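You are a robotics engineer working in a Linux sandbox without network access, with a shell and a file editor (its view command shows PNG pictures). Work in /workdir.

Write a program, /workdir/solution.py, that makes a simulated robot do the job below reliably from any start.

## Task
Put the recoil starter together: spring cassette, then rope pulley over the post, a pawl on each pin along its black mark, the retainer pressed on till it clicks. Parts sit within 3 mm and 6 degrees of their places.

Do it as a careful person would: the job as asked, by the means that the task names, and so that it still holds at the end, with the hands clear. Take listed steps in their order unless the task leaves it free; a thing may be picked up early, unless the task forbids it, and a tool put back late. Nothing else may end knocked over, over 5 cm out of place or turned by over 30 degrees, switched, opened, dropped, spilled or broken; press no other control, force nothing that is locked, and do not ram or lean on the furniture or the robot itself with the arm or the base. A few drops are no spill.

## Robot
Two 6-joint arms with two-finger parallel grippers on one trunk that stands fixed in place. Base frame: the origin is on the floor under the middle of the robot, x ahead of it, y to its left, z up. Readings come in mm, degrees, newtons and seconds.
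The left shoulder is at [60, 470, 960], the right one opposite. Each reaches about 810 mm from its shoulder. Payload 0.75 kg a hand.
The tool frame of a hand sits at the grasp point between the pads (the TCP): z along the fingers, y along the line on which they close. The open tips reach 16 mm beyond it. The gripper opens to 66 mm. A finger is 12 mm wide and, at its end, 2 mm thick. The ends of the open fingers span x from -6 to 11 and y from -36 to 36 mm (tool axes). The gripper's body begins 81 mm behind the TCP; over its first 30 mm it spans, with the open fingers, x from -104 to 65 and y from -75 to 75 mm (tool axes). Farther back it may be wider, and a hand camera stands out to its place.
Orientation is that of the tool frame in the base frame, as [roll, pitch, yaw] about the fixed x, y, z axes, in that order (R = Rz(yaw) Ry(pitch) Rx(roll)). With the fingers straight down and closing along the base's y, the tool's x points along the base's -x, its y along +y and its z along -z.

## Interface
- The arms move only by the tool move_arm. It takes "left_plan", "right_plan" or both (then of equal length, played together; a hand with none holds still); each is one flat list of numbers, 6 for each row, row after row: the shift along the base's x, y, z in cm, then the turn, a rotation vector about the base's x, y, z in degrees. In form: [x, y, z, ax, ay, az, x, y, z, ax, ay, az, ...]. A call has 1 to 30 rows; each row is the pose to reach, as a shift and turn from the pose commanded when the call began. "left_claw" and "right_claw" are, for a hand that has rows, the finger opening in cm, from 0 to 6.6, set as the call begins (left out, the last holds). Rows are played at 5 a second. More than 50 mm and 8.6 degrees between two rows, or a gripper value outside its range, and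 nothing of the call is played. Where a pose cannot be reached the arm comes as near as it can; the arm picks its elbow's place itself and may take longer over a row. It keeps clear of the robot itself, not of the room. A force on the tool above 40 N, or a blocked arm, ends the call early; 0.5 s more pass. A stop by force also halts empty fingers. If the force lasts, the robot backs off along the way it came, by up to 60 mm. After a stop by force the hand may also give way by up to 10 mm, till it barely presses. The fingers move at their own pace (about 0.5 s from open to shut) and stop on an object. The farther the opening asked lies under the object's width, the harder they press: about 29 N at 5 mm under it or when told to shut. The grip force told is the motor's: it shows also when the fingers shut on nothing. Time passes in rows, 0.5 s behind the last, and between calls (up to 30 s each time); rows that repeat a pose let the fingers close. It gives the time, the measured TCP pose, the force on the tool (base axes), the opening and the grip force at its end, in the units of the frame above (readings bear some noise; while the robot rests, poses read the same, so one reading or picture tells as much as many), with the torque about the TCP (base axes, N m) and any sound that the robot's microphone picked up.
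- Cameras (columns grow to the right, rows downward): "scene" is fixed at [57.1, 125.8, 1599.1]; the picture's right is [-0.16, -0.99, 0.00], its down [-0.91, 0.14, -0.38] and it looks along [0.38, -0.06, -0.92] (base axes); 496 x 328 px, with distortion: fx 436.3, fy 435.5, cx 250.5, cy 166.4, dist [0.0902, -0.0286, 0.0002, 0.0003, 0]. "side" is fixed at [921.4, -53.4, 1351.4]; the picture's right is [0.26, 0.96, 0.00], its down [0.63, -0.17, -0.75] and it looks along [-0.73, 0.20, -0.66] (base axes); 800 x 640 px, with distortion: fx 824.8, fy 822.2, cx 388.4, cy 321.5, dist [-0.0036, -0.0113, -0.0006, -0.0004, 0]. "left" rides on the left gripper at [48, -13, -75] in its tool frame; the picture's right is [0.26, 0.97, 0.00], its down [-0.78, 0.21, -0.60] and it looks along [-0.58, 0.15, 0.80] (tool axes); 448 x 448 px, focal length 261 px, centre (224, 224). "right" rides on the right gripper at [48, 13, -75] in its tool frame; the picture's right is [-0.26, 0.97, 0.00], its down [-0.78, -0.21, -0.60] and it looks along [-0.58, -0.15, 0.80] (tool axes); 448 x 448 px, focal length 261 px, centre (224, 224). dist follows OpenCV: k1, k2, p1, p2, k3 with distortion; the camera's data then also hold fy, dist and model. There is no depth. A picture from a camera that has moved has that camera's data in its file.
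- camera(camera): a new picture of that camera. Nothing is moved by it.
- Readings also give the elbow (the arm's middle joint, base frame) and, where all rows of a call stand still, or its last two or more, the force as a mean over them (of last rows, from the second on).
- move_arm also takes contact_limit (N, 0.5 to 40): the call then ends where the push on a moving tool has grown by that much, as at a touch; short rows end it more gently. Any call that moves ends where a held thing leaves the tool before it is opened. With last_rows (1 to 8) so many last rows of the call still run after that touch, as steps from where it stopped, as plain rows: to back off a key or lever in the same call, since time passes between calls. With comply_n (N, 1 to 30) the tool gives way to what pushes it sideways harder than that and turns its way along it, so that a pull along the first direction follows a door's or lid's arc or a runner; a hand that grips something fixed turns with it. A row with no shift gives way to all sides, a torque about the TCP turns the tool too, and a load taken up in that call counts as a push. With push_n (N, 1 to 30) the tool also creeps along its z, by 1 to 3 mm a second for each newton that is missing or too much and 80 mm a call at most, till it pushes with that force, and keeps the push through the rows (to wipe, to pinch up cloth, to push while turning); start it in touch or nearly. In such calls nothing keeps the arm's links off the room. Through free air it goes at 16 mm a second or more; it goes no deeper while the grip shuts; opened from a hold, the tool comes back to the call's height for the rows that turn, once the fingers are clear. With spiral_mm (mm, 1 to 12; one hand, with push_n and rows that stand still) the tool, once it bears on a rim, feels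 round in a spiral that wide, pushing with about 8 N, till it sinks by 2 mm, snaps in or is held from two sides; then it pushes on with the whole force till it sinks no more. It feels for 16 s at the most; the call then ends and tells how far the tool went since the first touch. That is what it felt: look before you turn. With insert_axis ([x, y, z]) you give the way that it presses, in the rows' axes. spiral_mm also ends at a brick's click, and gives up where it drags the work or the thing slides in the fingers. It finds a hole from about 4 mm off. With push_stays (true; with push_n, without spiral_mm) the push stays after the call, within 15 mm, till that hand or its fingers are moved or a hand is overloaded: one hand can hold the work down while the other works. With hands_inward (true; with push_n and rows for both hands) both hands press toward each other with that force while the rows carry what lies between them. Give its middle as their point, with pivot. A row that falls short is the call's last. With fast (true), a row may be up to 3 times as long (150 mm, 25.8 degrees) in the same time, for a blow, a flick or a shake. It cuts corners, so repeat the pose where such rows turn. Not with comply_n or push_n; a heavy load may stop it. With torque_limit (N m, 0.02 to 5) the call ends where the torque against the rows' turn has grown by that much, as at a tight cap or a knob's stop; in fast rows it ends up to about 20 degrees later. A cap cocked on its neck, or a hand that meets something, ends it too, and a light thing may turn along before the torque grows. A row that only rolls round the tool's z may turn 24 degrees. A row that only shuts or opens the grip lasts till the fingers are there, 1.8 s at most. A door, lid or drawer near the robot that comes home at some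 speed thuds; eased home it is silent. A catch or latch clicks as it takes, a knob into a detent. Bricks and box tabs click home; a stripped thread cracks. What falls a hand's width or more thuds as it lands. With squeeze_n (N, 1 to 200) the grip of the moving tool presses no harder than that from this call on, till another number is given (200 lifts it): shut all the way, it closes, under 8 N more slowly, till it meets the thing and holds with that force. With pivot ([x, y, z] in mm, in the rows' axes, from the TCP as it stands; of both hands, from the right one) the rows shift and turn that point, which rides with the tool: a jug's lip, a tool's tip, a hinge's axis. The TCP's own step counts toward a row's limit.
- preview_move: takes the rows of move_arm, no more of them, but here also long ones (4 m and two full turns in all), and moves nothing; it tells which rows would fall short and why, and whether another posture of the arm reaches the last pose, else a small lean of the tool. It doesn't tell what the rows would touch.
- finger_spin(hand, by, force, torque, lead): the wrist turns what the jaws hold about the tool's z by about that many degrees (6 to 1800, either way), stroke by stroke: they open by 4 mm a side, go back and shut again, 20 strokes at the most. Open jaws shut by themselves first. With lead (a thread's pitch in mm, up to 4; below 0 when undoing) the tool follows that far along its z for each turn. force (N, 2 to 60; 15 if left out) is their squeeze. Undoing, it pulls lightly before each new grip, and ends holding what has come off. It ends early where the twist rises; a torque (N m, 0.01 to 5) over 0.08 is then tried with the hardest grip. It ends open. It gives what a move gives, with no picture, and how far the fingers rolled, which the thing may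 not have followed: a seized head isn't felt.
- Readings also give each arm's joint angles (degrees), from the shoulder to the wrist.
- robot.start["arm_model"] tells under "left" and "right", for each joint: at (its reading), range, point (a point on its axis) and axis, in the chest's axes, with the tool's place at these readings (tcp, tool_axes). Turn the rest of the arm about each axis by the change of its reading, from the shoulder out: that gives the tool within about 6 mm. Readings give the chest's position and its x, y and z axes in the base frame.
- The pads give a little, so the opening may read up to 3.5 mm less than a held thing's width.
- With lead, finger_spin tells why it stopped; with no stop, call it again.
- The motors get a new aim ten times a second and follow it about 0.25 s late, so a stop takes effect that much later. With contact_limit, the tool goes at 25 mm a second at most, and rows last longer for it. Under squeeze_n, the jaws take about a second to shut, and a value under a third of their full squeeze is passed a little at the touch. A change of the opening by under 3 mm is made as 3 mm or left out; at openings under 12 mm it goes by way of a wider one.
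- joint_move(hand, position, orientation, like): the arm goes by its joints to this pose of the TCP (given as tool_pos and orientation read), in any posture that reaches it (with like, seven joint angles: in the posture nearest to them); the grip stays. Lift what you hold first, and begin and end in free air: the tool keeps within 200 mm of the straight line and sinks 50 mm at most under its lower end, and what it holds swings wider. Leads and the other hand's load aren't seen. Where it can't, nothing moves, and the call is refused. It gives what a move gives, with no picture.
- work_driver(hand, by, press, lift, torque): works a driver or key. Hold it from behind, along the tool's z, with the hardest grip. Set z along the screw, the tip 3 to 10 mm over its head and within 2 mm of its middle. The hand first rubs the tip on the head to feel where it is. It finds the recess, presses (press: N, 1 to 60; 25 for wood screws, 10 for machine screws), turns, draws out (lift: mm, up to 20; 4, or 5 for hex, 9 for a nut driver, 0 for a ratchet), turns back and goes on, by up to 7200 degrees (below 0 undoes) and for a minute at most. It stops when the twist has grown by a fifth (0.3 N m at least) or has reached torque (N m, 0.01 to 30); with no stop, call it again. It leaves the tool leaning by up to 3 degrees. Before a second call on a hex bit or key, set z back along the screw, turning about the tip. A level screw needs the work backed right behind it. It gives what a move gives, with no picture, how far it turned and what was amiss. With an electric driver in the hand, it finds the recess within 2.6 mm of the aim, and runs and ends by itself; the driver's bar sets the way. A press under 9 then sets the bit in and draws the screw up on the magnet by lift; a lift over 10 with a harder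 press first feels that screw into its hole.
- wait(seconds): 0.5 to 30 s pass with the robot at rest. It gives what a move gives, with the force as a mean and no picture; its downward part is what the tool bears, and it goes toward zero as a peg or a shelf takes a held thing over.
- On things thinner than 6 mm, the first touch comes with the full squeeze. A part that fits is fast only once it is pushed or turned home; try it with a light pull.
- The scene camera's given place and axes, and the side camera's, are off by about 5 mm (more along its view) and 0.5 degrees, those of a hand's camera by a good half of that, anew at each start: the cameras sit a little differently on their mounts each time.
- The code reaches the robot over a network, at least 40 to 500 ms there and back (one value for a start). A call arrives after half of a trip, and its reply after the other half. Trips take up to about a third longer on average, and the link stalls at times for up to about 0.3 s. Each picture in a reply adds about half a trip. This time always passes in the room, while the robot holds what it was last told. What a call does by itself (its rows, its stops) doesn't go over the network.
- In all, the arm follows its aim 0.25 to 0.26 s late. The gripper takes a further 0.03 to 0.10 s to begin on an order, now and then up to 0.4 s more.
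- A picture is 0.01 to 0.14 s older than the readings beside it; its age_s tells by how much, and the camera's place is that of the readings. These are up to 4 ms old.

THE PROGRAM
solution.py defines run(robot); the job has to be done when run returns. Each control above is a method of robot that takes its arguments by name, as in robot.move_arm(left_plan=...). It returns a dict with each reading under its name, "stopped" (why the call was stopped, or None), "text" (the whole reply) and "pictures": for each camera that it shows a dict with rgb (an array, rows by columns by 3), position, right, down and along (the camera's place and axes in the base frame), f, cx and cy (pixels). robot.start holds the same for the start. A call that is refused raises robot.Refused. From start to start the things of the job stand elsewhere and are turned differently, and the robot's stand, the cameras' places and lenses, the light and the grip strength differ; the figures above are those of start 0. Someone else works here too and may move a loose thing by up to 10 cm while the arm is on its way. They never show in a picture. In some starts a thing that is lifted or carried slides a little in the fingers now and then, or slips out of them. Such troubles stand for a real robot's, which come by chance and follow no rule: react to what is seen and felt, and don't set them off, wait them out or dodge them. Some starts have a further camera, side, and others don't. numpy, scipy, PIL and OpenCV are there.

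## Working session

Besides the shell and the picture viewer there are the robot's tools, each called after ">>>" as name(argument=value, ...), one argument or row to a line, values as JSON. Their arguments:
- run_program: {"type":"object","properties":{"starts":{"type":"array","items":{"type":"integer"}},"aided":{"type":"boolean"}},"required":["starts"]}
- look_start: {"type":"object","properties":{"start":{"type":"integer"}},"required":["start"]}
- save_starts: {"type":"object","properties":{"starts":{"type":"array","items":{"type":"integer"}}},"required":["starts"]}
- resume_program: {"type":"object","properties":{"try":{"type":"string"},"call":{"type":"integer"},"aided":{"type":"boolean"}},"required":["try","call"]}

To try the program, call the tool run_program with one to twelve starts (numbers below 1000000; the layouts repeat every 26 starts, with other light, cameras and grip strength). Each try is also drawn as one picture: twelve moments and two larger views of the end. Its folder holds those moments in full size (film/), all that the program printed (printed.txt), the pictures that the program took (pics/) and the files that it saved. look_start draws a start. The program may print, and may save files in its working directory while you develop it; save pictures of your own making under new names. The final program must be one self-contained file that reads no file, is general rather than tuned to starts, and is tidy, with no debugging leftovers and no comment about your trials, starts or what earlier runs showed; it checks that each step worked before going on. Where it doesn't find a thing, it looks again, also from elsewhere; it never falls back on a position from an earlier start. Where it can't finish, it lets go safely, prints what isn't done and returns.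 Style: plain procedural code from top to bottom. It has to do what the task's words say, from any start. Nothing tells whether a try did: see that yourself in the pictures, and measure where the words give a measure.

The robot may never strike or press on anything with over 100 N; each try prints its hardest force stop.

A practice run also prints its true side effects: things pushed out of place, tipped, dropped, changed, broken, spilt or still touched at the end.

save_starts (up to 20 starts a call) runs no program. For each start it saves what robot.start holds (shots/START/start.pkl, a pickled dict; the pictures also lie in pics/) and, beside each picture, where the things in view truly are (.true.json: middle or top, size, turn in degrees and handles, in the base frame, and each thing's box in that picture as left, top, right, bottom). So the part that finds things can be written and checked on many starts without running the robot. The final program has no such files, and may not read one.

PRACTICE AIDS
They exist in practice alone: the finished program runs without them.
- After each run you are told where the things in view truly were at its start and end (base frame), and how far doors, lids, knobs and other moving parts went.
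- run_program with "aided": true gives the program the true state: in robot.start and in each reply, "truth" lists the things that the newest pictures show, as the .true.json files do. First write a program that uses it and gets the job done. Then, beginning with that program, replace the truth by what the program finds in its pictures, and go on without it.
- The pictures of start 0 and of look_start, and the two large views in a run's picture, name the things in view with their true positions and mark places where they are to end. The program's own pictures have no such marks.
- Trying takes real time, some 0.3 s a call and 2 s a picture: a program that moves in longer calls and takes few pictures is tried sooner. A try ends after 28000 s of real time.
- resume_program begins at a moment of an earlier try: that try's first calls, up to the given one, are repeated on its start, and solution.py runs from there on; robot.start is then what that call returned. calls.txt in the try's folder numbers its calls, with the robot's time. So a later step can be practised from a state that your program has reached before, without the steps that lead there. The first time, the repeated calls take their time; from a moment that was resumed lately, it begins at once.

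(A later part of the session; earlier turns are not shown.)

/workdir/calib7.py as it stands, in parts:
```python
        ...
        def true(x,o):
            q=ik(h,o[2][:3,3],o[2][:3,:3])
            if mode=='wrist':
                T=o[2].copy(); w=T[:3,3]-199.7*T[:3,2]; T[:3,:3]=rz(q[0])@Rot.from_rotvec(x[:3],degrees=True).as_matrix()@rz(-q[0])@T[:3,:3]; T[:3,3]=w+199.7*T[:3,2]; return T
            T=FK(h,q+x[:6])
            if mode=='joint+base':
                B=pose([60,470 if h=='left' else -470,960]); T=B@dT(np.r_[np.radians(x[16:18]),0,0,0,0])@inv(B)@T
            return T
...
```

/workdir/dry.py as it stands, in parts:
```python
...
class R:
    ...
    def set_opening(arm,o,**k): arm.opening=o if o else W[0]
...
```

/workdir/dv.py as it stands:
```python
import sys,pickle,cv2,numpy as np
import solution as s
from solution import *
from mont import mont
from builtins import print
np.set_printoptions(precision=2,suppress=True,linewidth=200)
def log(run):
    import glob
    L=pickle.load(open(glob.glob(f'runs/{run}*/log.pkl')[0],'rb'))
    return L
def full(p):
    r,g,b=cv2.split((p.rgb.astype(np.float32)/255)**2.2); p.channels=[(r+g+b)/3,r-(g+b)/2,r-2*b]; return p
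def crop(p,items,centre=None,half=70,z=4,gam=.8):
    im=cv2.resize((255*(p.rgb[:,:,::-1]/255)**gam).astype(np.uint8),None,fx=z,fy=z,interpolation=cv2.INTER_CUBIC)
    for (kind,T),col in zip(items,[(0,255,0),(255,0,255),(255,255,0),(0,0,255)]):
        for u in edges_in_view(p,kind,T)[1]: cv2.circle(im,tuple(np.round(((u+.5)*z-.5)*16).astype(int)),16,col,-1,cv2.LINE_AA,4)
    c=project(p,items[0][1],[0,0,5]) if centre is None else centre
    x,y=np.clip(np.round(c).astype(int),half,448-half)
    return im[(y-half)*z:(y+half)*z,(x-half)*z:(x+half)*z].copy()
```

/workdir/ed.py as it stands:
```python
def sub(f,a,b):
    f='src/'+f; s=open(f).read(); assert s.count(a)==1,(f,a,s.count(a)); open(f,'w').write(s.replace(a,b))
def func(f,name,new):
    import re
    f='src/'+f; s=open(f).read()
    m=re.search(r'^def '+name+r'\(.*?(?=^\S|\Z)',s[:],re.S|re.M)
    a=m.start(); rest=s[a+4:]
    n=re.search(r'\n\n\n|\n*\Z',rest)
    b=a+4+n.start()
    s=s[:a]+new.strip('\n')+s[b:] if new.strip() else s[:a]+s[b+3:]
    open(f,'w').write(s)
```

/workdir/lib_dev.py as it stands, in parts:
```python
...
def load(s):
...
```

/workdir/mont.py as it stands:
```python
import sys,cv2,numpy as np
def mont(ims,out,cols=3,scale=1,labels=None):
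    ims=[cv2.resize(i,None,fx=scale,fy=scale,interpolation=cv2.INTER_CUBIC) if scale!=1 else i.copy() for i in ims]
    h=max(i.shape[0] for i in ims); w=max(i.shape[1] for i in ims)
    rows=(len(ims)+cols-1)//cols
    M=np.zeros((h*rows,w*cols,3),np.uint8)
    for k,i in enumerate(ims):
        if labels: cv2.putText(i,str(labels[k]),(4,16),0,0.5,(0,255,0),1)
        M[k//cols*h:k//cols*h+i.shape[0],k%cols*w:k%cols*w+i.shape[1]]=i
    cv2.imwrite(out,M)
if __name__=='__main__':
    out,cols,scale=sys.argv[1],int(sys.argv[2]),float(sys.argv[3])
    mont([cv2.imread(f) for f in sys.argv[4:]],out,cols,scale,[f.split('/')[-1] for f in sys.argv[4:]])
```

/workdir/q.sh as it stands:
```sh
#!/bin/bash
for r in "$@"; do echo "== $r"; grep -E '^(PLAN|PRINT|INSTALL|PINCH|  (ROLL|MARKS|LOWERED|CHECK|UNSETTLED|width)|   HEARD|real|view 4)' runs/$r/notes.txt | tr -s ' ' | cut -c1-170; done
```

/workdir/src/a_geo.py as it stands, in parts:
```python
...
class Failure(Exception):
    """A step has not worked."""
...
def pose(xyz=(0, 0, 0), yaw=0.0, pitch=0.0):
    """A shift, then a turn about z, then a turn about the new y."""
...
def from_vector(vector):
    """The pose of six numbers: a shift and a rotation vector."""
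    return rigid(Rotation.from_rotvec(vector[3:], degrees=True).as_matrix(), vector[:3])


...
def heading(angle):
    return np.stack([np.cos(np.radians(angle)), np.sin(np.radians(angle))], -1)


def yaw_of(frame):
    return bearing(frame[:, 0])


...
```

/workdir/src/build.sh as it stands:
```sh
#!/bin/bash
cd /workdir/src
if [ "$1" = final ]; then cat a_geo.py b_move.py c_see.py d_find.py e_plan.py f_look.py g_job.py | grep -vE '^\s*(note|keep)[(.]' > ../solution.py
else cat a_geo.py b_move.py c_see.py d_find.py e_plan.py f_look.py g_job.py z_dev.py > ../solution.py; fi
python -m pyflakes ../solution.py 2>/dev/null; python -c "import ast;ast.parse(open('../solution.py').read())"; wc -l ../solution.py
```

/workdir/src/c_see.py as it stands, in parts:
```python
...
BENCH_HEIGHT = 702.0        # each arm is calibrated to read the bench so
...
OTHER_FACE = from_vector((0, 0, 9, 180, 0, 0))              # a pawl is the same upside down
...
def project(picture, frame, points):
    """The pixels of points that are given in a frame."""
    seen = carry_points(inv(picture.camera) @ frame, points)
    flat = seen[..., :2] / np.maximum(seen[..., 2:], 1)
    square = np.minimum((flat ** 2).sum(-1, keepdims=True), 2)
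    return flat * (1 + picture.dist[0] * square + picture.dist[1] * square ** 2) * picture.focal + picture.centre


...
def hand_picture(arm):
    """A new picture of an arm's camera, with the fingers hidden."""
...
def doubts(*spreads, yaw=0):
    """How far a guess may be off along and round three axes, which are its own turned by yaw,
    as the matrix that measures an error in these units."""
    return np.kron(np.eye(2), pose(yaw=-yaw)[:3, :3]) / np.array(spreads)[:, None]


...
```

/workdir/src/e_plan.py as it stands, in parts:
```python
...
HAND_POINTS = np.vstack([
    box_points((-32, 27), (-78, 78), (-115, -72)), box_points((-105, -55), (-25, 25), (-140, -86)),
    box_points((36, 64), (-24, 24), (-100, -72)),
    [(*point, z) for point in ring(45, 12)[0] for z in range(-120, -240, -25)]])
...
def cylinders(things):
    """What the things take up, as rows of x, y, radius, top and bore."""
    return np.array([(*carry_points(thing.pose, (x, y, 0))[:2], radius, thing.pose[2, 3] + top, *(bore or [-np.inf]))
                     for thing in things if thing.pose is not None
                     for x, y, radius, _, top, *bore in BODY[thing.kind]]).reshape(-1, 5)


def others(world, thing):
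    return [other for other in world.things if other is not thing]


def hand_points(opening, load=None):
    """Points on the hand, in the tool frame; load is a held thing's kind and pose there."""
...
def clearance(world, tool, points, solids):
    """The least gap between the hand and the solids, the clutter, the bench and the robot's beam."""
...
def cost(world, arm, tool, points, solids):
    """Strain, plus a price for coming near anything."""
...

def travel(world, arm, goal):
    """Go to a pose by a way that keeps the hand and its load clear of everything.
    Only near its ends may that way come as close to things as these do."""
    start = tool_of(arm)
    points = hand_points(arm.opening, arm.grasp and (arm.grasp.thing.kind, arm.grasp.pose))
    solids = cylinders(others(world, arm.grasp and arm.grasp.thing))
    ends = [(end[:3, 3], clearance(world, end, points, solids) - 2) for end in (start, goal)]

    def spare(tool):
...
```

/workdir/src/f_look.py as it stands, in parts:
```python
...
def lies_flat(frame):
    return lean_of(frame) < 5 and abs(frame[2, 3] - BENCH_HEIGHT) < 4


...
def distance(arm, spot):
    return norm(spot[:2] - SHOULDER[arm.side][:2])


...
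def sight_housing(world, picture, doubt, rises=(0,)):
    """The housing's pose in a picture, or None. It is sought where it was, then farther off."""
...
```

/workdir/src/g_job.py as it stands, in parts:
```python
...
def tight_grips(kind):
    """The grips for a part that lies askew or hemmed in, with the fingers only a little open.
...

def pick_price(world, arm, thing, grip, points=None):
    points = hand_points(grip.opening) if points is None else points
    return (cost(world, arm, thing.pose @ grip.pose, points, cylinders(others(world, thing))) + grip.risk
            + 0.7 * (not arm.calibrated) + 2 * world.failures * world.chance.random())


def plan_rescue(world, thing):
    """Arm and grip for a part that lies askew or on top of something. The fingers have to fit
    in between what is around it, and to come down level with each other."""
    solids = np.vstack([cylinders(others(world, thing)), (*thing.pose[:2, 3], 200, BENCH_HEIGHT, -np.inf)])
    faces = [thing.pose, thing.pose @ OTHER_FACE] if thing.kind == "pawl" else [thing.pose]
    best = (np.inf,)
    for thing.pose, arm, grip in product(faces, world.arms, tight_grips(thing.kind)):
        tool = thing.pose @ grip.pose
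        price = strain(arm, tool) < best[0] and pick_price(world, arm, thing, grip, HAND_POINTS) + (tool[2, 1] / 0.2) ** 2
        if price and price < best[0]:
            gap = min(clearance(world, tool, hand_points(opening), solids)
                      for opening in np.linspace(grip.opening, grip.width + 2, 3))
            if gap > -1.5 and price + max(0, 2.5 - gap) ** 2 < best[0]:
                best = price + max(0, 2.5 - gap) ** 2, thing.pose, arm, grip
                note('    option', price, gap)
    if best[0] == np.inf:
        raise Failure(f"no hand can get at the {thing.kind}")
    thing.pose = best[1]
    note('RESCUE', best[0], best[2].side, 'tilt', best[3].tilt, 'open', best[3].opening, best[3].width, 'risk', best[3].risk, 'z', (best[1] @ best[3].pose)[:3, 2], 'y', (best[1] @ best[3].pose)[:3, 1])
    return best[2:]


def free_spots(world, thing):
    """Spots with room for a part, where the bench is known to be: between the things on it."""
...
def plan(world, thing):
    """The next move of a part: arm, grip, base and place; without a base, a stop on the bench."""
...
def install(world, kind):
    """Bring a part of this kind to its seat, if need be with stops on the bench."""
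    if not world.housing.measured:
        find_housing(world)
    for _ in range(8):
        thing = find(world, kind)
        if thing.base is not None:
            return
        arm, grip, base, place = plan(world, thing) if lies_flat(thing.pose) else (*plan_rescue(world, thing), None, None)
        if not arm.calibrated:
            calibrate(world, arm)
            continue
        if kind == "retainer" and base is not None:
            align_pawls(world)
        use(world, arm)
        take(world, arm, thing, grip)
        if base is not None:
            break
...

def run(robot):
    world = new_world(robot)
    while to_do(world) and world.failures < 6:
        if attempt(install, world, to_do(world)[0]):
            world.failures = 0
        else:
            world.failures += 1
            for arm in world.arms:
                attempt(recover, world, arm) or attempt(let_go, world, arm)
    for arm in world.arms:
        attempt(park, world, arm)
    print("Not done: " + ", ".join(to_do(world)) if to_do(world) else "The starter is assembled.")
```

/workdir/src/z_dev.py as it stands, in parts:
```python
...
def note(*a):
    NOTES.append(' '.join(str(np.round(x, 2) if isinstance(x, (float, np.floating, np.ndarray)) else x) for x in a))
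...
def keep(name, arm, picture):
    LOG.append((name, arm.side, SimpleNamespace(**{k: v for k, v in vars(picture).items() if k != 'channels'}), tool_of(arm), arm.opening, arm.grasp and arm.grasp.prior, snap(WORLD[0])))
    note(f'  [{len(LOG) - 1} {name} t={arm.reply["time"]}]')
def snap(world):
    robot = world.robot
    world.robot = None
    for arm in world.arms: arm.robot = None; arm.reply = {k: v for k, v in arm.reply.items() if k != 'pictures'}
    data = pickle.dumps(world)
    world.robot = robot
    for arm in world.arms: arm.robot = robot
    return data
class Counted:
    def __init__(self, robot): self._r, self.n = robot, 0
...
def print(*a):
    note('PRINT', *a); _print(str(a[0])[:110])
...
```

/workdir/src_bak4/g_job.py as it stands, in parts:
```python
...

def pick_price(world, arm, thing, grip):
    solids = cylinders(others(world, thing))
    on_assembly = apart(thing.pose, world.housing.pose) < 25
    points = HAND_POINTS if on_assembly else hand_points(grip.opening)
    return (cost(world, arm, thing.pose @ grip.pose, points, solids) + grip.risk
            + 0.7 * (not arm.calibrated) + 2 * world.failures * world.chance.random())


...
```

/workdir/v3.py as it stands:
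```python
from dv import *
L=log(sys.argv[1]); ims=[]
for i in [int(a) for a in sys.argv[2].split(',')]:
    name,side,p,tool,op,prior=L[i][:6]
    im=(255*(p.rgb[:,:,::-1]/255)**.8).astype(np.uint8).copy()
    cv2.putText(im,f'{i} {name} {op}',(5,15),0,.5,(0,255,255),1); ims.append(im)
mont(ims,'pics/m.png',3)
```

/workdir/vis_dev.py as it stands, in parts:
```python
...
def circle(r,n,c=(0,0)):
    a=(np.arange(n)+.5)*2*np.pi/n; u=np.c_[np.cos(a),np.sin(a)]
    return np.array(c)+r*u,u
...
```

```bash
cd /workdir; cat > e1.py <<'EOF'
from ed import *
s=open('src/e_plan.py').read(); a=s.index('def travel'); s=s[:a]+s[a:].replace('attempt','count'); open('src/e_plan.py','w').write(s)
func('g_job.py','pick_price','''
def pick_price(world, arm, thing, grip):
    solids = cylinders(others(world, thing))
    return (cost(world, arm, thing.pose @ grip.pose, hand_points(grip.opening), solids) + grip.risk
            + 0.7 * (not arm.calibrated) + 2 * world.failures * world.chance.random())
''')
func('g_job.py','plan_rescue','''
def plan_rescue(world, thing):
    """Arm and grip for a part that lies askew or on top of something. The fingers have to fit
    in between what is around it, and should come down level with each other."""
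    solids, options = cylinders(others(world, thing)), []
    with_bench = np.vstack([solids, (*thing.pose[:2, 3], 200, BENCH_HEIGHT, -np.inf)])
    faces = [thing.pose, thing.pose @ OTHER_FACE] if thing.kind == "pawl" else [thing.pose]
    for face, arm, grip in product(faces, world.arms, tight_grips(thing.kind)):
        tool = face @ grip.pose
        price = cost(world, arm, tool, HAND_POINTS, solids)
        if price < np.inf:
            gap = min(clearance(world, tool, hand_points(opening), with_bench)
                      for opening in np.linspace(grip.opening, grip.width + 2, 3))
            price += grip.risk + max(0, 2.5 - gap) ** 2 + (tool[2, 1] / 0.2) ** 2 + 2 * (not arm.calibrated)
            if gap > -1.5:
                options.append((price + 2 * world.failures * world.chance.random(), face, arm, grip))
    if not options:
        raise Failure(f"no hand can get at the {thing.kind}")
    _, thing.pose, arm, grip = min(options, key=lambda option: option[0])
    note('RESCUE', _, arm.side, 'tilt', grip.tilt, 'open', grip.opening, grip.width, 'risk', grip.risk, 'z', (thing.pose @ grip.pose)[:3, 2], 'y', (thing.pose @ grip.pose)[:3, 1], 'gap', clearance(world, thing.pose @ grip.pose, hand_points(grip.opening), with_bench))
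    return arm, grip, None, None
''')
sub('g_job.py','''        arm, grip, base, place = plan(world, thing) if lies_flat(thing.pose) else (*plan_rescue(world, thing), None, None)
''','''        arm, grip, base, place = (plan if lies_flat(thing.pose) else plan_rescue)(world, thing)
''')
sub('z_dev.py','''        for arm in world.arms: arm.robot = robot
    else:''','''        for arm in world.arms: arm.robot = robot
        if world.clutter.shape[1] == 4: world.clutter = np.c_[world.clutter, [-np.inf] * len(world.clutter)]
    else:''')
sub('z_dev.py','def run(robot):','''DROPS = eval(open('/workdir/drops.txt').read() or '{}')
_insert = insert
def insert(world, arm, base, place):
    thing = arm.grasp.thing
    if not DROPS.get(thing.kind): return _insert(world, arm, base, place)
    r, way, height, side = DROPS[thing.kind].pop(0)
    tool = base.pose @ place @ inv(arm.grasp.pose)
    if r is None: spot = min(free_spots(world, thing), key=lambda s: abs(distance(arm, s) - 450) + 0.2 * norm(s - thing.home[:2, 3]))
    else: spot = world.housing.pose[:2, 3] + r * heading(way + yaw_of(base.pose @ place))
    tools = [pose(yaw=yaw) @ tool @ from_vector((0, 0, 0, side, 0, 0)) for yaw in ((0,) if r is not None else range(0, 360, 15))]
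    tools = [pose(np.r_[spot, BENCH_HEIGHT + height] - (t @ arm.grasp.pose)[:3, 3]) @ t for t in tools]
    tool = min(tools, key=lambda t: cost(world, arm, t, HAND_POINTS, cylinders(others(world, thing))))
    travel(world, arm, tool)
    note('DROP', thing.kind, r, way, height, side, 'call', world.robot.n)
    set_opening(arm, min(66, arm.opening + 16))
    arm.robot.wait(seconds=1.0)
    keep('drop_' + thing.kind, arm, hand_picture(arm))
    world.failures = 0
    raise Failure('dropped for practice')
def run(robot):''')
EOF
python e1.py; sed -i 's/(PLAN|PRINT|/(PLAN|DROP|RESCUE|  ASKEW|PRINT|/' q.sh; src/build.sh; ls runs/033_start63/w_*; echo "{'pawl': [(None,0,35,50),(25,0,66,0),(33,-60,66,0),(54,30,66,0),(None,0,35,-50),(20,-90,66,0)]}" > drops.txt; echo 033_start63/$(cd runs/033_start63; ls w_pawl_* | sort -t_ -k3 -n | tail -1) | tee resume.txt
```

```text
1835 ../solution.py
runs/033_start63/w_cassette_0.pkl
runs/033_start63/w_pawl_112.pkl
runs/033_start63/w_pawl_172.pkl
runs/033_start63/w_pulley_69.pkl
runs/033_start63/w_retainer_212.pkl
033_start63/w_pawl_172.pkl
```

>>> resume_program(
  try="033_start63",
  call=172,
)

```text
start 63: the program ran to its end; ended at 451 s after 66 calls; force stops 0; side effects: none; picture: runs/034_start63/film.png
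truly, at the start (base frame, mm): starter housing middle [331.0, 30.0, 729.0], turned 48.0 degrees; spring cassette middle [342.0, 250.0, 707.0], turned -158.0 degrees; rope pulley middle [395.0, 157.0, 718.0], turned 46.0 degrees; starter pawl middle [454.0, -43.0, 706.0], turned 164.0 degrees; starter pawl middle [411.0, -99.0, 706.0], turned -21.0 degrees; retainer middle [507.0, 65.0, 709.0], turned 29.0 degrees; fuel bottle cap middle [389.0, 389.0, 886.0], turned -45.0 degrees; fuel bottle middle [389.0, 389.0, 797.0], turned -45.0 degrees; funnel middle [502.0, 304.0, 752.0], turned -45.0 degrees; hose clips carton middle [580.0, 148.0, 737.0], turned -31.0 degrees; parts scale tare button middle [558.0, 494.0, 721.0], slid to -0.0 (shut 0.0, open 2.0); measuring jug middle [742.0, 361.0, 774.0], turned 55.0 degrees
truly, at the end (base frame, mm): starter housing middle [331.0, 32.0, 729.0], turned 48.0 degrees; spring cassette middle [339.0, 24.0, 711.0], turned -166.0 degrees; rope pulley middle [339.0, 24.0, 732.0], turned 34.0 degrees; starter pawl middle [330.0, 9.0, 743.0], turned -133.0 degrees; starter pawl middle [288.0, 61.0, 725.0], turned 59.0 degrees; retainer middle [507.0, 65.0, 709.0], turned 29.0 degrees; fuel bottle cap middle [389.0, 389.0, 886.0], turned -45.0 degrees; fuel bottle middle [389.0, 389.0, 797.0], turned -45.0 degrees; parts scale tare button middle [558.0, 494.0, 721.0], slid to -0.0 (shut 0.0, open 2.0); parts scale middle [580.0, 594.0, 711.0], turned -45.0 degrees
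truly, parts that move: parts scale tare button slides from 0 (shut) to 2 (open) mm: -0 at the start, -0 to -0 on the way, -0 at the end
Trouble: dropped for practice.
Trouble: dropped for practice.
Trouble: no hand can get at the pawl.
Trouble: no hand can get at the pawl.
Trouble: no hand can get at the pawl.
Trouble: no hand can get at the pawl.
Trouble: no hand can get at the pawl.
Not done: pawl, retainer
```

```bash
cd /workdir; ./q.sh 034_start63; grep -E '^\s+\[' runs/034_start63/notes.txt | tr '\n' ' '; python v3.py 034_start63 4,5,9,10,11,12
```

```text
== 034_start63
INSTALL pawl call 172
PLAN pawl 3.94 right tilt 15 w 10.5 seat [17. 0.] [ 44.93 45.23 90.62 4.44 33.32 -21.15]
 width 10.6
DROP pawl None 0 35 50 call 189
PRINT Trouble: dropped for practice.
INSTALL pawl call 194
PLAN pawl 4.14 right tilt -15 w 10.5 seat [17. 0.] [44.79 63.03 52.83 3.07 81.72 18.33]
 width 10.8
DROP pawl 25 0 66 0 call 212
PRINT Trouble: dropped for practice.
INSTALL pawl call 216
 CHECK pawl 0.2 [ -2.35 4.43 -0.45 -0.42 0.14 142.34]
 ASKEW 1.0 [280.65 48.22 719.83] lean 25.21 r 52.73
PRINT Trouble: no hand can get at the pawl.
INSTALL pawl call 222
 CHECK pawl 0.28 [ 4.12 -2.36 0.01 0.07 0. 108. ]
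 ASKEW 0.97 [279.74 48.72 722.27] lean 28.02 r 53.9
PRINT Trouble: no hand can get at the pawl.
INSTALL pawl call 225
 CHECK pawl 0.21 [ 4.31 -2.65 0.25 0.08 0.12 -155.7 ]
 ASKEW 0.94 [279.65 48.75 721.84] lean 27.24 r 53.87
PRINT Trouble: no hand can get at the pawl.
INSTALL pawl call 228
 CHECK pawl 0.38 [ -1.88 -6.09 0.38 -0.16 0.56 -52.94]
 ASKEW 0.97 [285.14 55.01 714.14] lean 18.81 r 53.57
PRINT Trouble: no hand can get at the pawl.
INSTALL pawl call 232
 CHECK pawl 0.41 [ -6.16 -0.51 0.28 -0.6 0.3 121.4 ]
 ASKEW 1.0 [283.51 54.73 718.59] lean 22.9 r 54.57
PRINT Trouble: no hand can get at the pawl.
PRINT Not done: pawl, retainer
real 553.38 cpu 41.67
  [0 see_pawl t=266.5]   [1 over_pawl t=271.2]   [2 over_pawl t=274.2]   [3 held_pawl t=286.4]   [4 drop_pawl t=300.8]   [5 see_pawl t=319.5]   [6 over_pawl t=324.0]   [7 over_pawl t=326.9]   [8 held_pawl t=339.0]   [9 drop_pawl t=345.9]   [10 see_pawl t=370.4]   [11 see_pawl t=384.7]   [12 see_pawl t=395.0]   [13 see_pawl t=415.4]   [14 see_pawl t=425.9] 
```

View /workdir/pics/m.png

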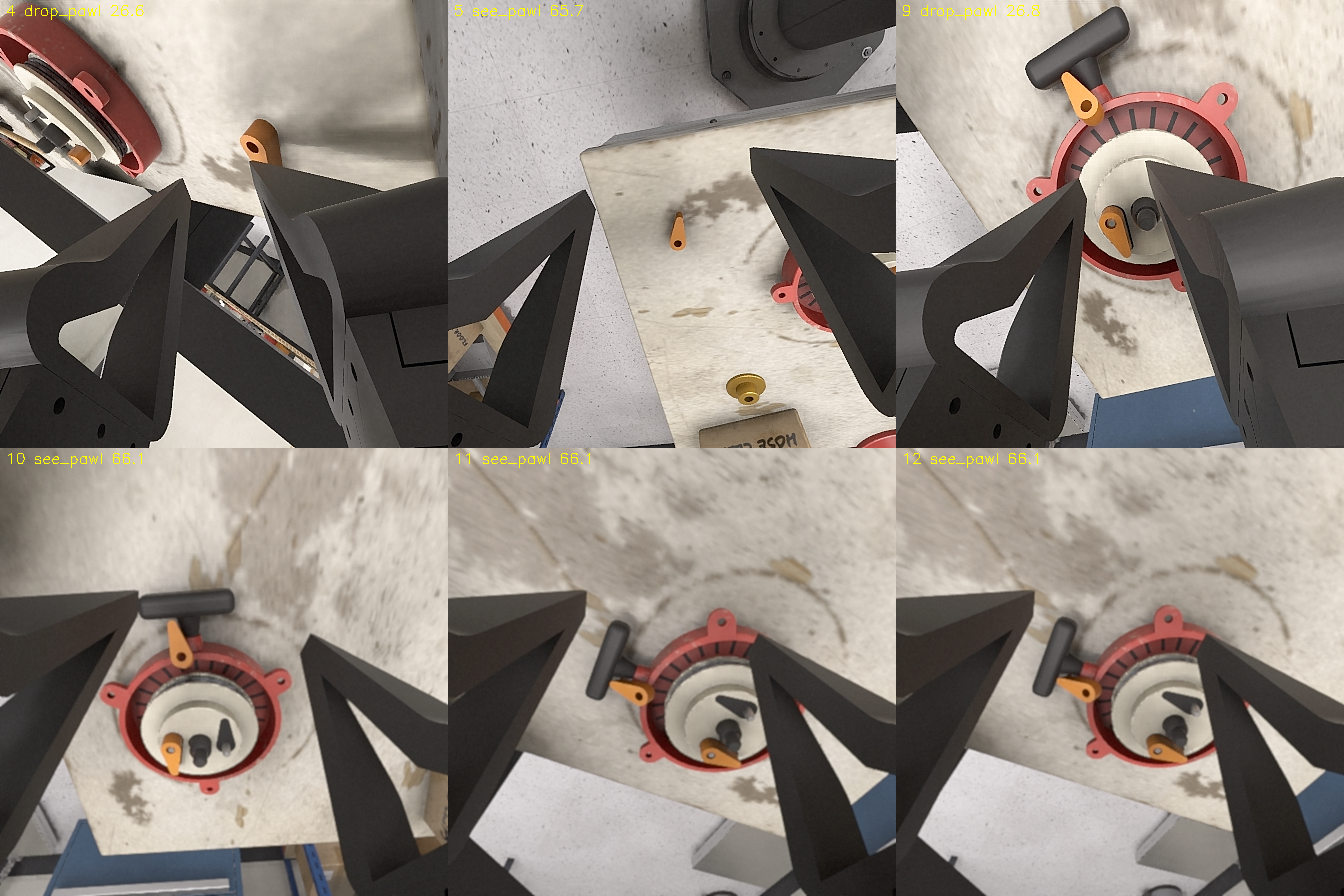

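```bash
cd /workdir; python - <<'EOF'
import json,glob
for f in glob.glob('shots/0/pics/*scene*.true.json'):
    for t in json.load(open(f))['things'][:3]: print(t)
EOF
cat > t_g.py <<'EOF'
from dv import *
L=log('034_start63'); L2=log('033_start63'); ims=[]
def ball(c,r): 
    return np.array([(c[0],c[1]+r*np.cos(a),c[2]+r*np.sin(a)) for a in np.radians(np.arange(0,360,15))])
for e in [L[10],L[11],L[13],L2[0],L2[1],L2[2]]:
    p=full(e[2]); w=pickle.loads(e[6]); H=sight_housing(w,p,doubts(20,20,20,4,4,10),(0,-9,9))
    if H is None: continue
    z=5; im=cv2.resize((255*(p.rgb[:,:,::-1]/255)**.6).astype(np.uint8),None,fx=z,fy=z,interpolation=cv2.INTER_CUBIC)
    pts=np.vstack([ball((x,78,12),8) for x in (-24,0,24)]+[[(6*np.cos(a),y,12+6*np.sin(a)) for a in np.radians(np.arange(0,360,20))] for y in (56,62,68)])
    for u in project(p,H,pts): cv2.circle(im,tuple(np.round((u+.5)*z-.5).astype(int)),2,(0,255,0),-1)
    x,y=np.clip(np.round(project(p,H,[0,70,12])).astype(int),48,400); ims.append(im[(y-48)*z:(y+48)*z,(x-48)*z:(x+48)*z].copy())
mont(ims,'pics/m.png',3)
EOF
python t_g.py
```

```text
{'name': 'starter housing', 'centre': [396.0, 106.0, 729.0], 'size': [128.0, 159.0, 55.0], 'yaw': -44.0, 'tilt': 0, 'foot_top_z': [702.0, 757.0], 'box': [199, 151, 267, 209]}
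{'name': 'spring cassette', 'centre': [209.0, 95.0, 707.0], 'size': [56.0, 53.0, 10.0], 'yaw': 83.0, 'tilt': 0, 'foot_top_z': [702.0, 712.0], 'box': [240, 252, 268, 274]}
{'name': 'rope pulley', 'centre': [334.0, -50.0, 718.0], 'size': [78.0, 78.0, 32.0], 'yaw': -137.0, 'tilt': 0, 'foot_top_z': [702.0, 734.0], 'box': [293, 178, 330, 215]}
```

View /workdir/pics/m.png

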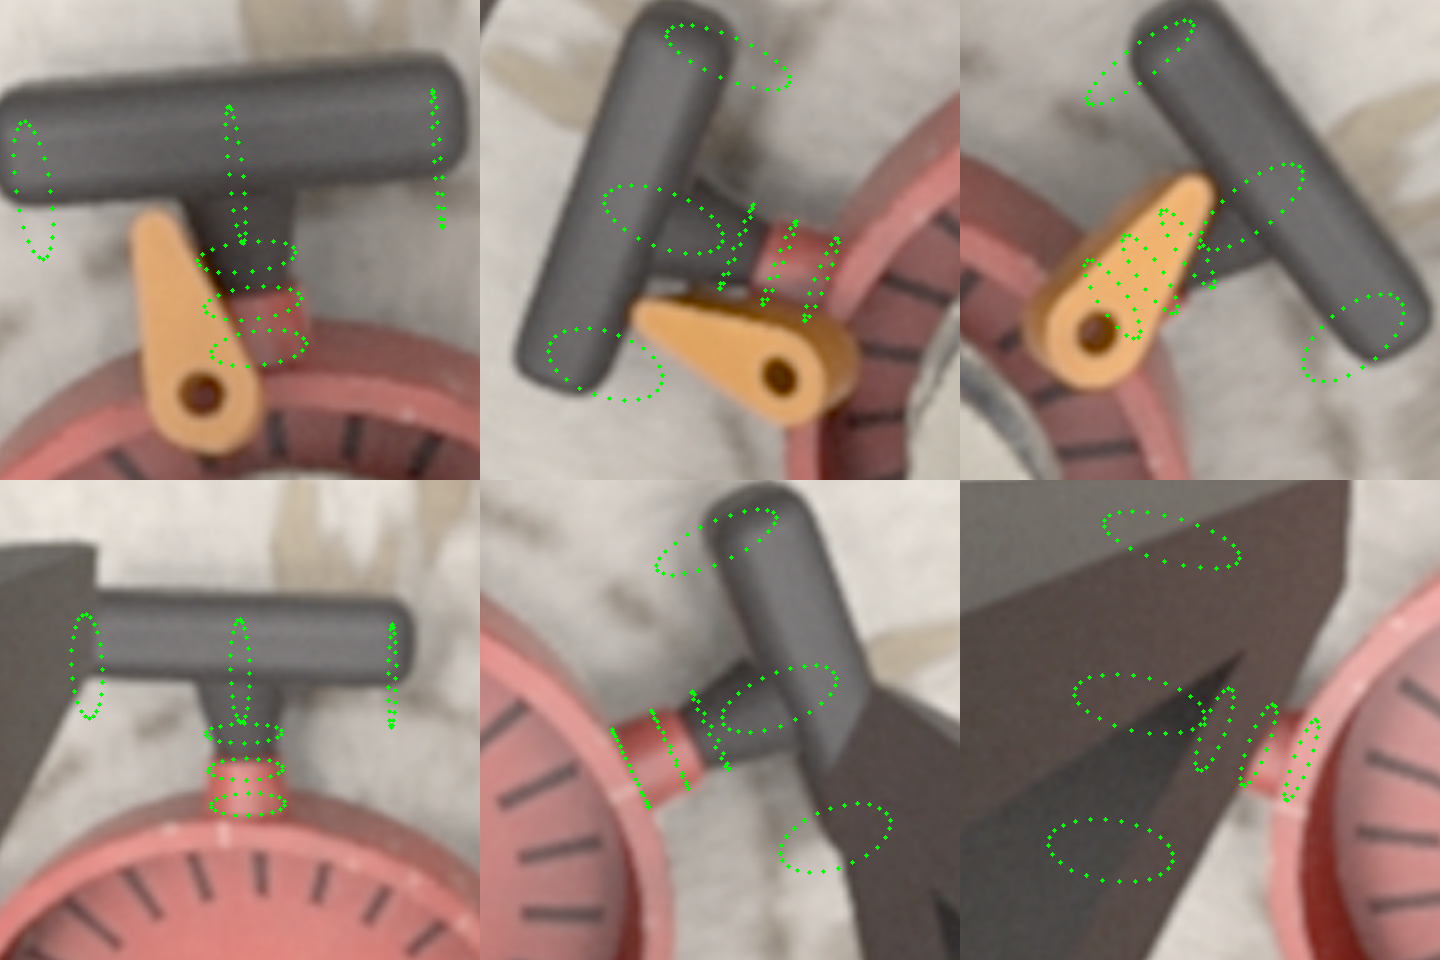

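```bash
cd /workdir; cat drops.txt; ls; wc -l src/*.py; cat src/build.sh; cat src/z_dev.py
```

```text
{'pawl': [(None,0,35,50),(25,0,66,0),(33,-60,66,0),(54,30,66,0),(None,0,35,-50),(20,-90,66,0)]}
a.txt
b.txt
base_dev.py
calib1.py
calib2.py
calib3.py
calib4.py
calib5.py
calib6.py
calib7.py
col_dev.py
d1.txt
d2.txt
drops.txt
dry.py
dv.py
e1.py
e2.py
ed.py
errs.pkl
h.txt
lib_dev.py
mont.py
obs6.pkl
old_solution.py
pics
plan_dev.py
q.sh
resume.txt
runs
shots
solution.py
src
src_bak1
src_bak2
src_bak3
src_bak4
start0
summary.txt
sv.py
t1.py
t2.py
t_b.py
t_c.py
t_cam.py
t_clut.py
t_d.py
t_find.py
t_find2.py
t_fr.py
t_g.py
t_h.py
t_m.py
t_mask.py
t_mount.py
t_mv.py
t_o.py
t_p.py
t_pin.py
t_s.py
v1.py
v2.py
v3.py
v4.py
v5.py
v6.py
viewlog.py
vis_dev.py
vlog.py
   127 src/a_geo.py
   175 src/b_move.py
   303 src/c_see.py
   121 src/d_find.py
   124 src/e_plan.py
   390 src/f_look.py
   519 src/g_job.py
   108 src/x_exp1.py
    17 src/x_exp2.py
    15 src/x_exp3.py
    35 src/x_exp4.py
    30 src/x_exp5.py
    76 src/z_dev.py
  2040 total
#!/bin/bash
cd /workdir/src
if [ "$1" = final ]; then cat a_geo.py b_move.py c_see.py d_find.py e_plan.py f_look.py g_job.py | grep -vE '^\s*(note|keep)[(.]' > ../solution.py
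else cat a_geo.py b_move.py c_see.py d_find.py e_plan.py f_look.py g_job.py z_dev.py > ../solution.py; fi
python -m pyflakes ../solution.py 2>/dev/null; python -c "import ast;ast.parse(open('../solution.py').read())"; wc -l ../solution.py


import pickle, time, traceback, os
np.set_printoptions(precision=2, suppress=True, linewidth=200)
LOG, NOTES, T0 = [], [], time.time()
def note(*a):
    NOTES.append(' '.join(str(np.round(x, 2) if isinstance(x, (float, np.floating, np.ndarray)) else x) for x in a))
note.moves = []
def keep(name, arm, picture):
    LOG.append((name, arm.side, SimpleNamespace(**{k: v for k, v in vars(picture).items() if k != 'channels'}), tool_of(arm), arm.opening, arm.grasp and arm.grasp.prior, snap(WORLD[0])))
    note(f'  [{len(LOG) - 1} {name} t={arm.reply["time"]}]')
def snap(world):
    robot = world.robot
    world.robot = None
    for arm in world.arms: arm.robot = None; arm.reply = {k: v for k, v in arm.reply.items() if k != 'pictures'}
    data = pickle.dumps(world)
    world.robot = robot
    for arm in world.arms: arm.robot = robot
    return data
class Counted:
    def __init__(self, robot): self._r, self.n = robot, 0
    def __getattr__(self, name):
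        value = getattr(self._r, name)
        if name in ('start', 'Refused'): return value
        def call(**k):
            self.n += 1
            reply = value(**k)
            heard = [l for l in reply['text'].split('\n') if l.startswith(('heard', 'stopped'))]
            if heard: note('   HEARD', self.n, reply.get('time'), heard)
            return reply
        return call
_run, _print, _new_world, _install, WORLD = run, print, new_world, install, []
def print(*a):
    note('PRINT', *a); _print(str(a[0])[:110])
def new_world(robot):
    if robot.start['time'] > 1:
        path = open('/workdir/resume.txt').read().strip()
        world = pickle.load(open('/workdir/runs/' + path, 'rb')); world.robot = robot
        robot.n = int(path.split('_')[-1][:-4])
        for arm in world.arms: arm.robot = robot
        if world.clutter.shape[1] == 4: world.clutter = np.c_[world.clutter, [-np.inf] * len(world.clutter)]
    else:
        world = _new_world(robot)
    WORLD.append(world)
    return world
def install(world, kind):
    open(f'w_{kind}_{world.robot.n}.pkl', 'wb').write(snap(world))
    note('INSTALL', kind, 'call', world.robot.n)
    _install(world, kind)
DROPS = eval(open('/workdir/drops.txt').read() or '{}')
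_insert = insert
def insert(world, arm, base, place):
    thing = arm.grasp.thing
    if not DROPS.get(thing.kind): return _insert(world, arm, base, place)
    r, way, height, side = DROPS[thing.kind].pop(0)
    tool = base.pose @ place @ inv(arm.grasp.pose)
    if r is None: spot = min(free_spots(world, thing), key=lambda s: abs(distance(arm, s) - 450) + 0.2 * norm(s - thing.home[:2, 3]))
    else: spot = world.housing.pose[:2, 3] + r * heading(way + yaw_of(base.pose @ place))
    tools = [pose(yaw=yaw) @ tool @ from_vector((0, 0, 0, side, 0, 0)) for yaw in ((0,) if r is not None else range(0, 360, 15))]
    tools = [pose(np.r_[spot, BENCH_HEIGHT + height] - (t @ arm.grasp.pose)[:3, 3]) @ t for t in tools]
    tool = min(tools, key=lambda t: cost(world, arm, t, HAND_POINTS, cylinders(others(world, thing))))
    travel(world, arm, tool)
    note('DROP', thing.kind, r, way, height, side, 'call', world.robot.n)
    set_opening(arm, min(66, arm.opening + 16))
    arm.robot.wait(seconds=1.0)
    keep('drop_' + thing.kind, arm, hand_picture(arm))
    world.failures = 0
    raise Failure('dropped for practice')
def run(robot):
    try:
        _run(Counted(robot))
    except Exception:
        note(traceback.format_exc()); raise
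    finally:
        note('real', time.time() - T0, 'cpu', time.process_time())
        pickle.dump(LOG, open('log.pkl', 'wb')); pickle.dump(note.moves, open('moves.pkl', 'wb')); open('notes.txt', 'w').write('\n'.join(NOTES) + '\n')
```

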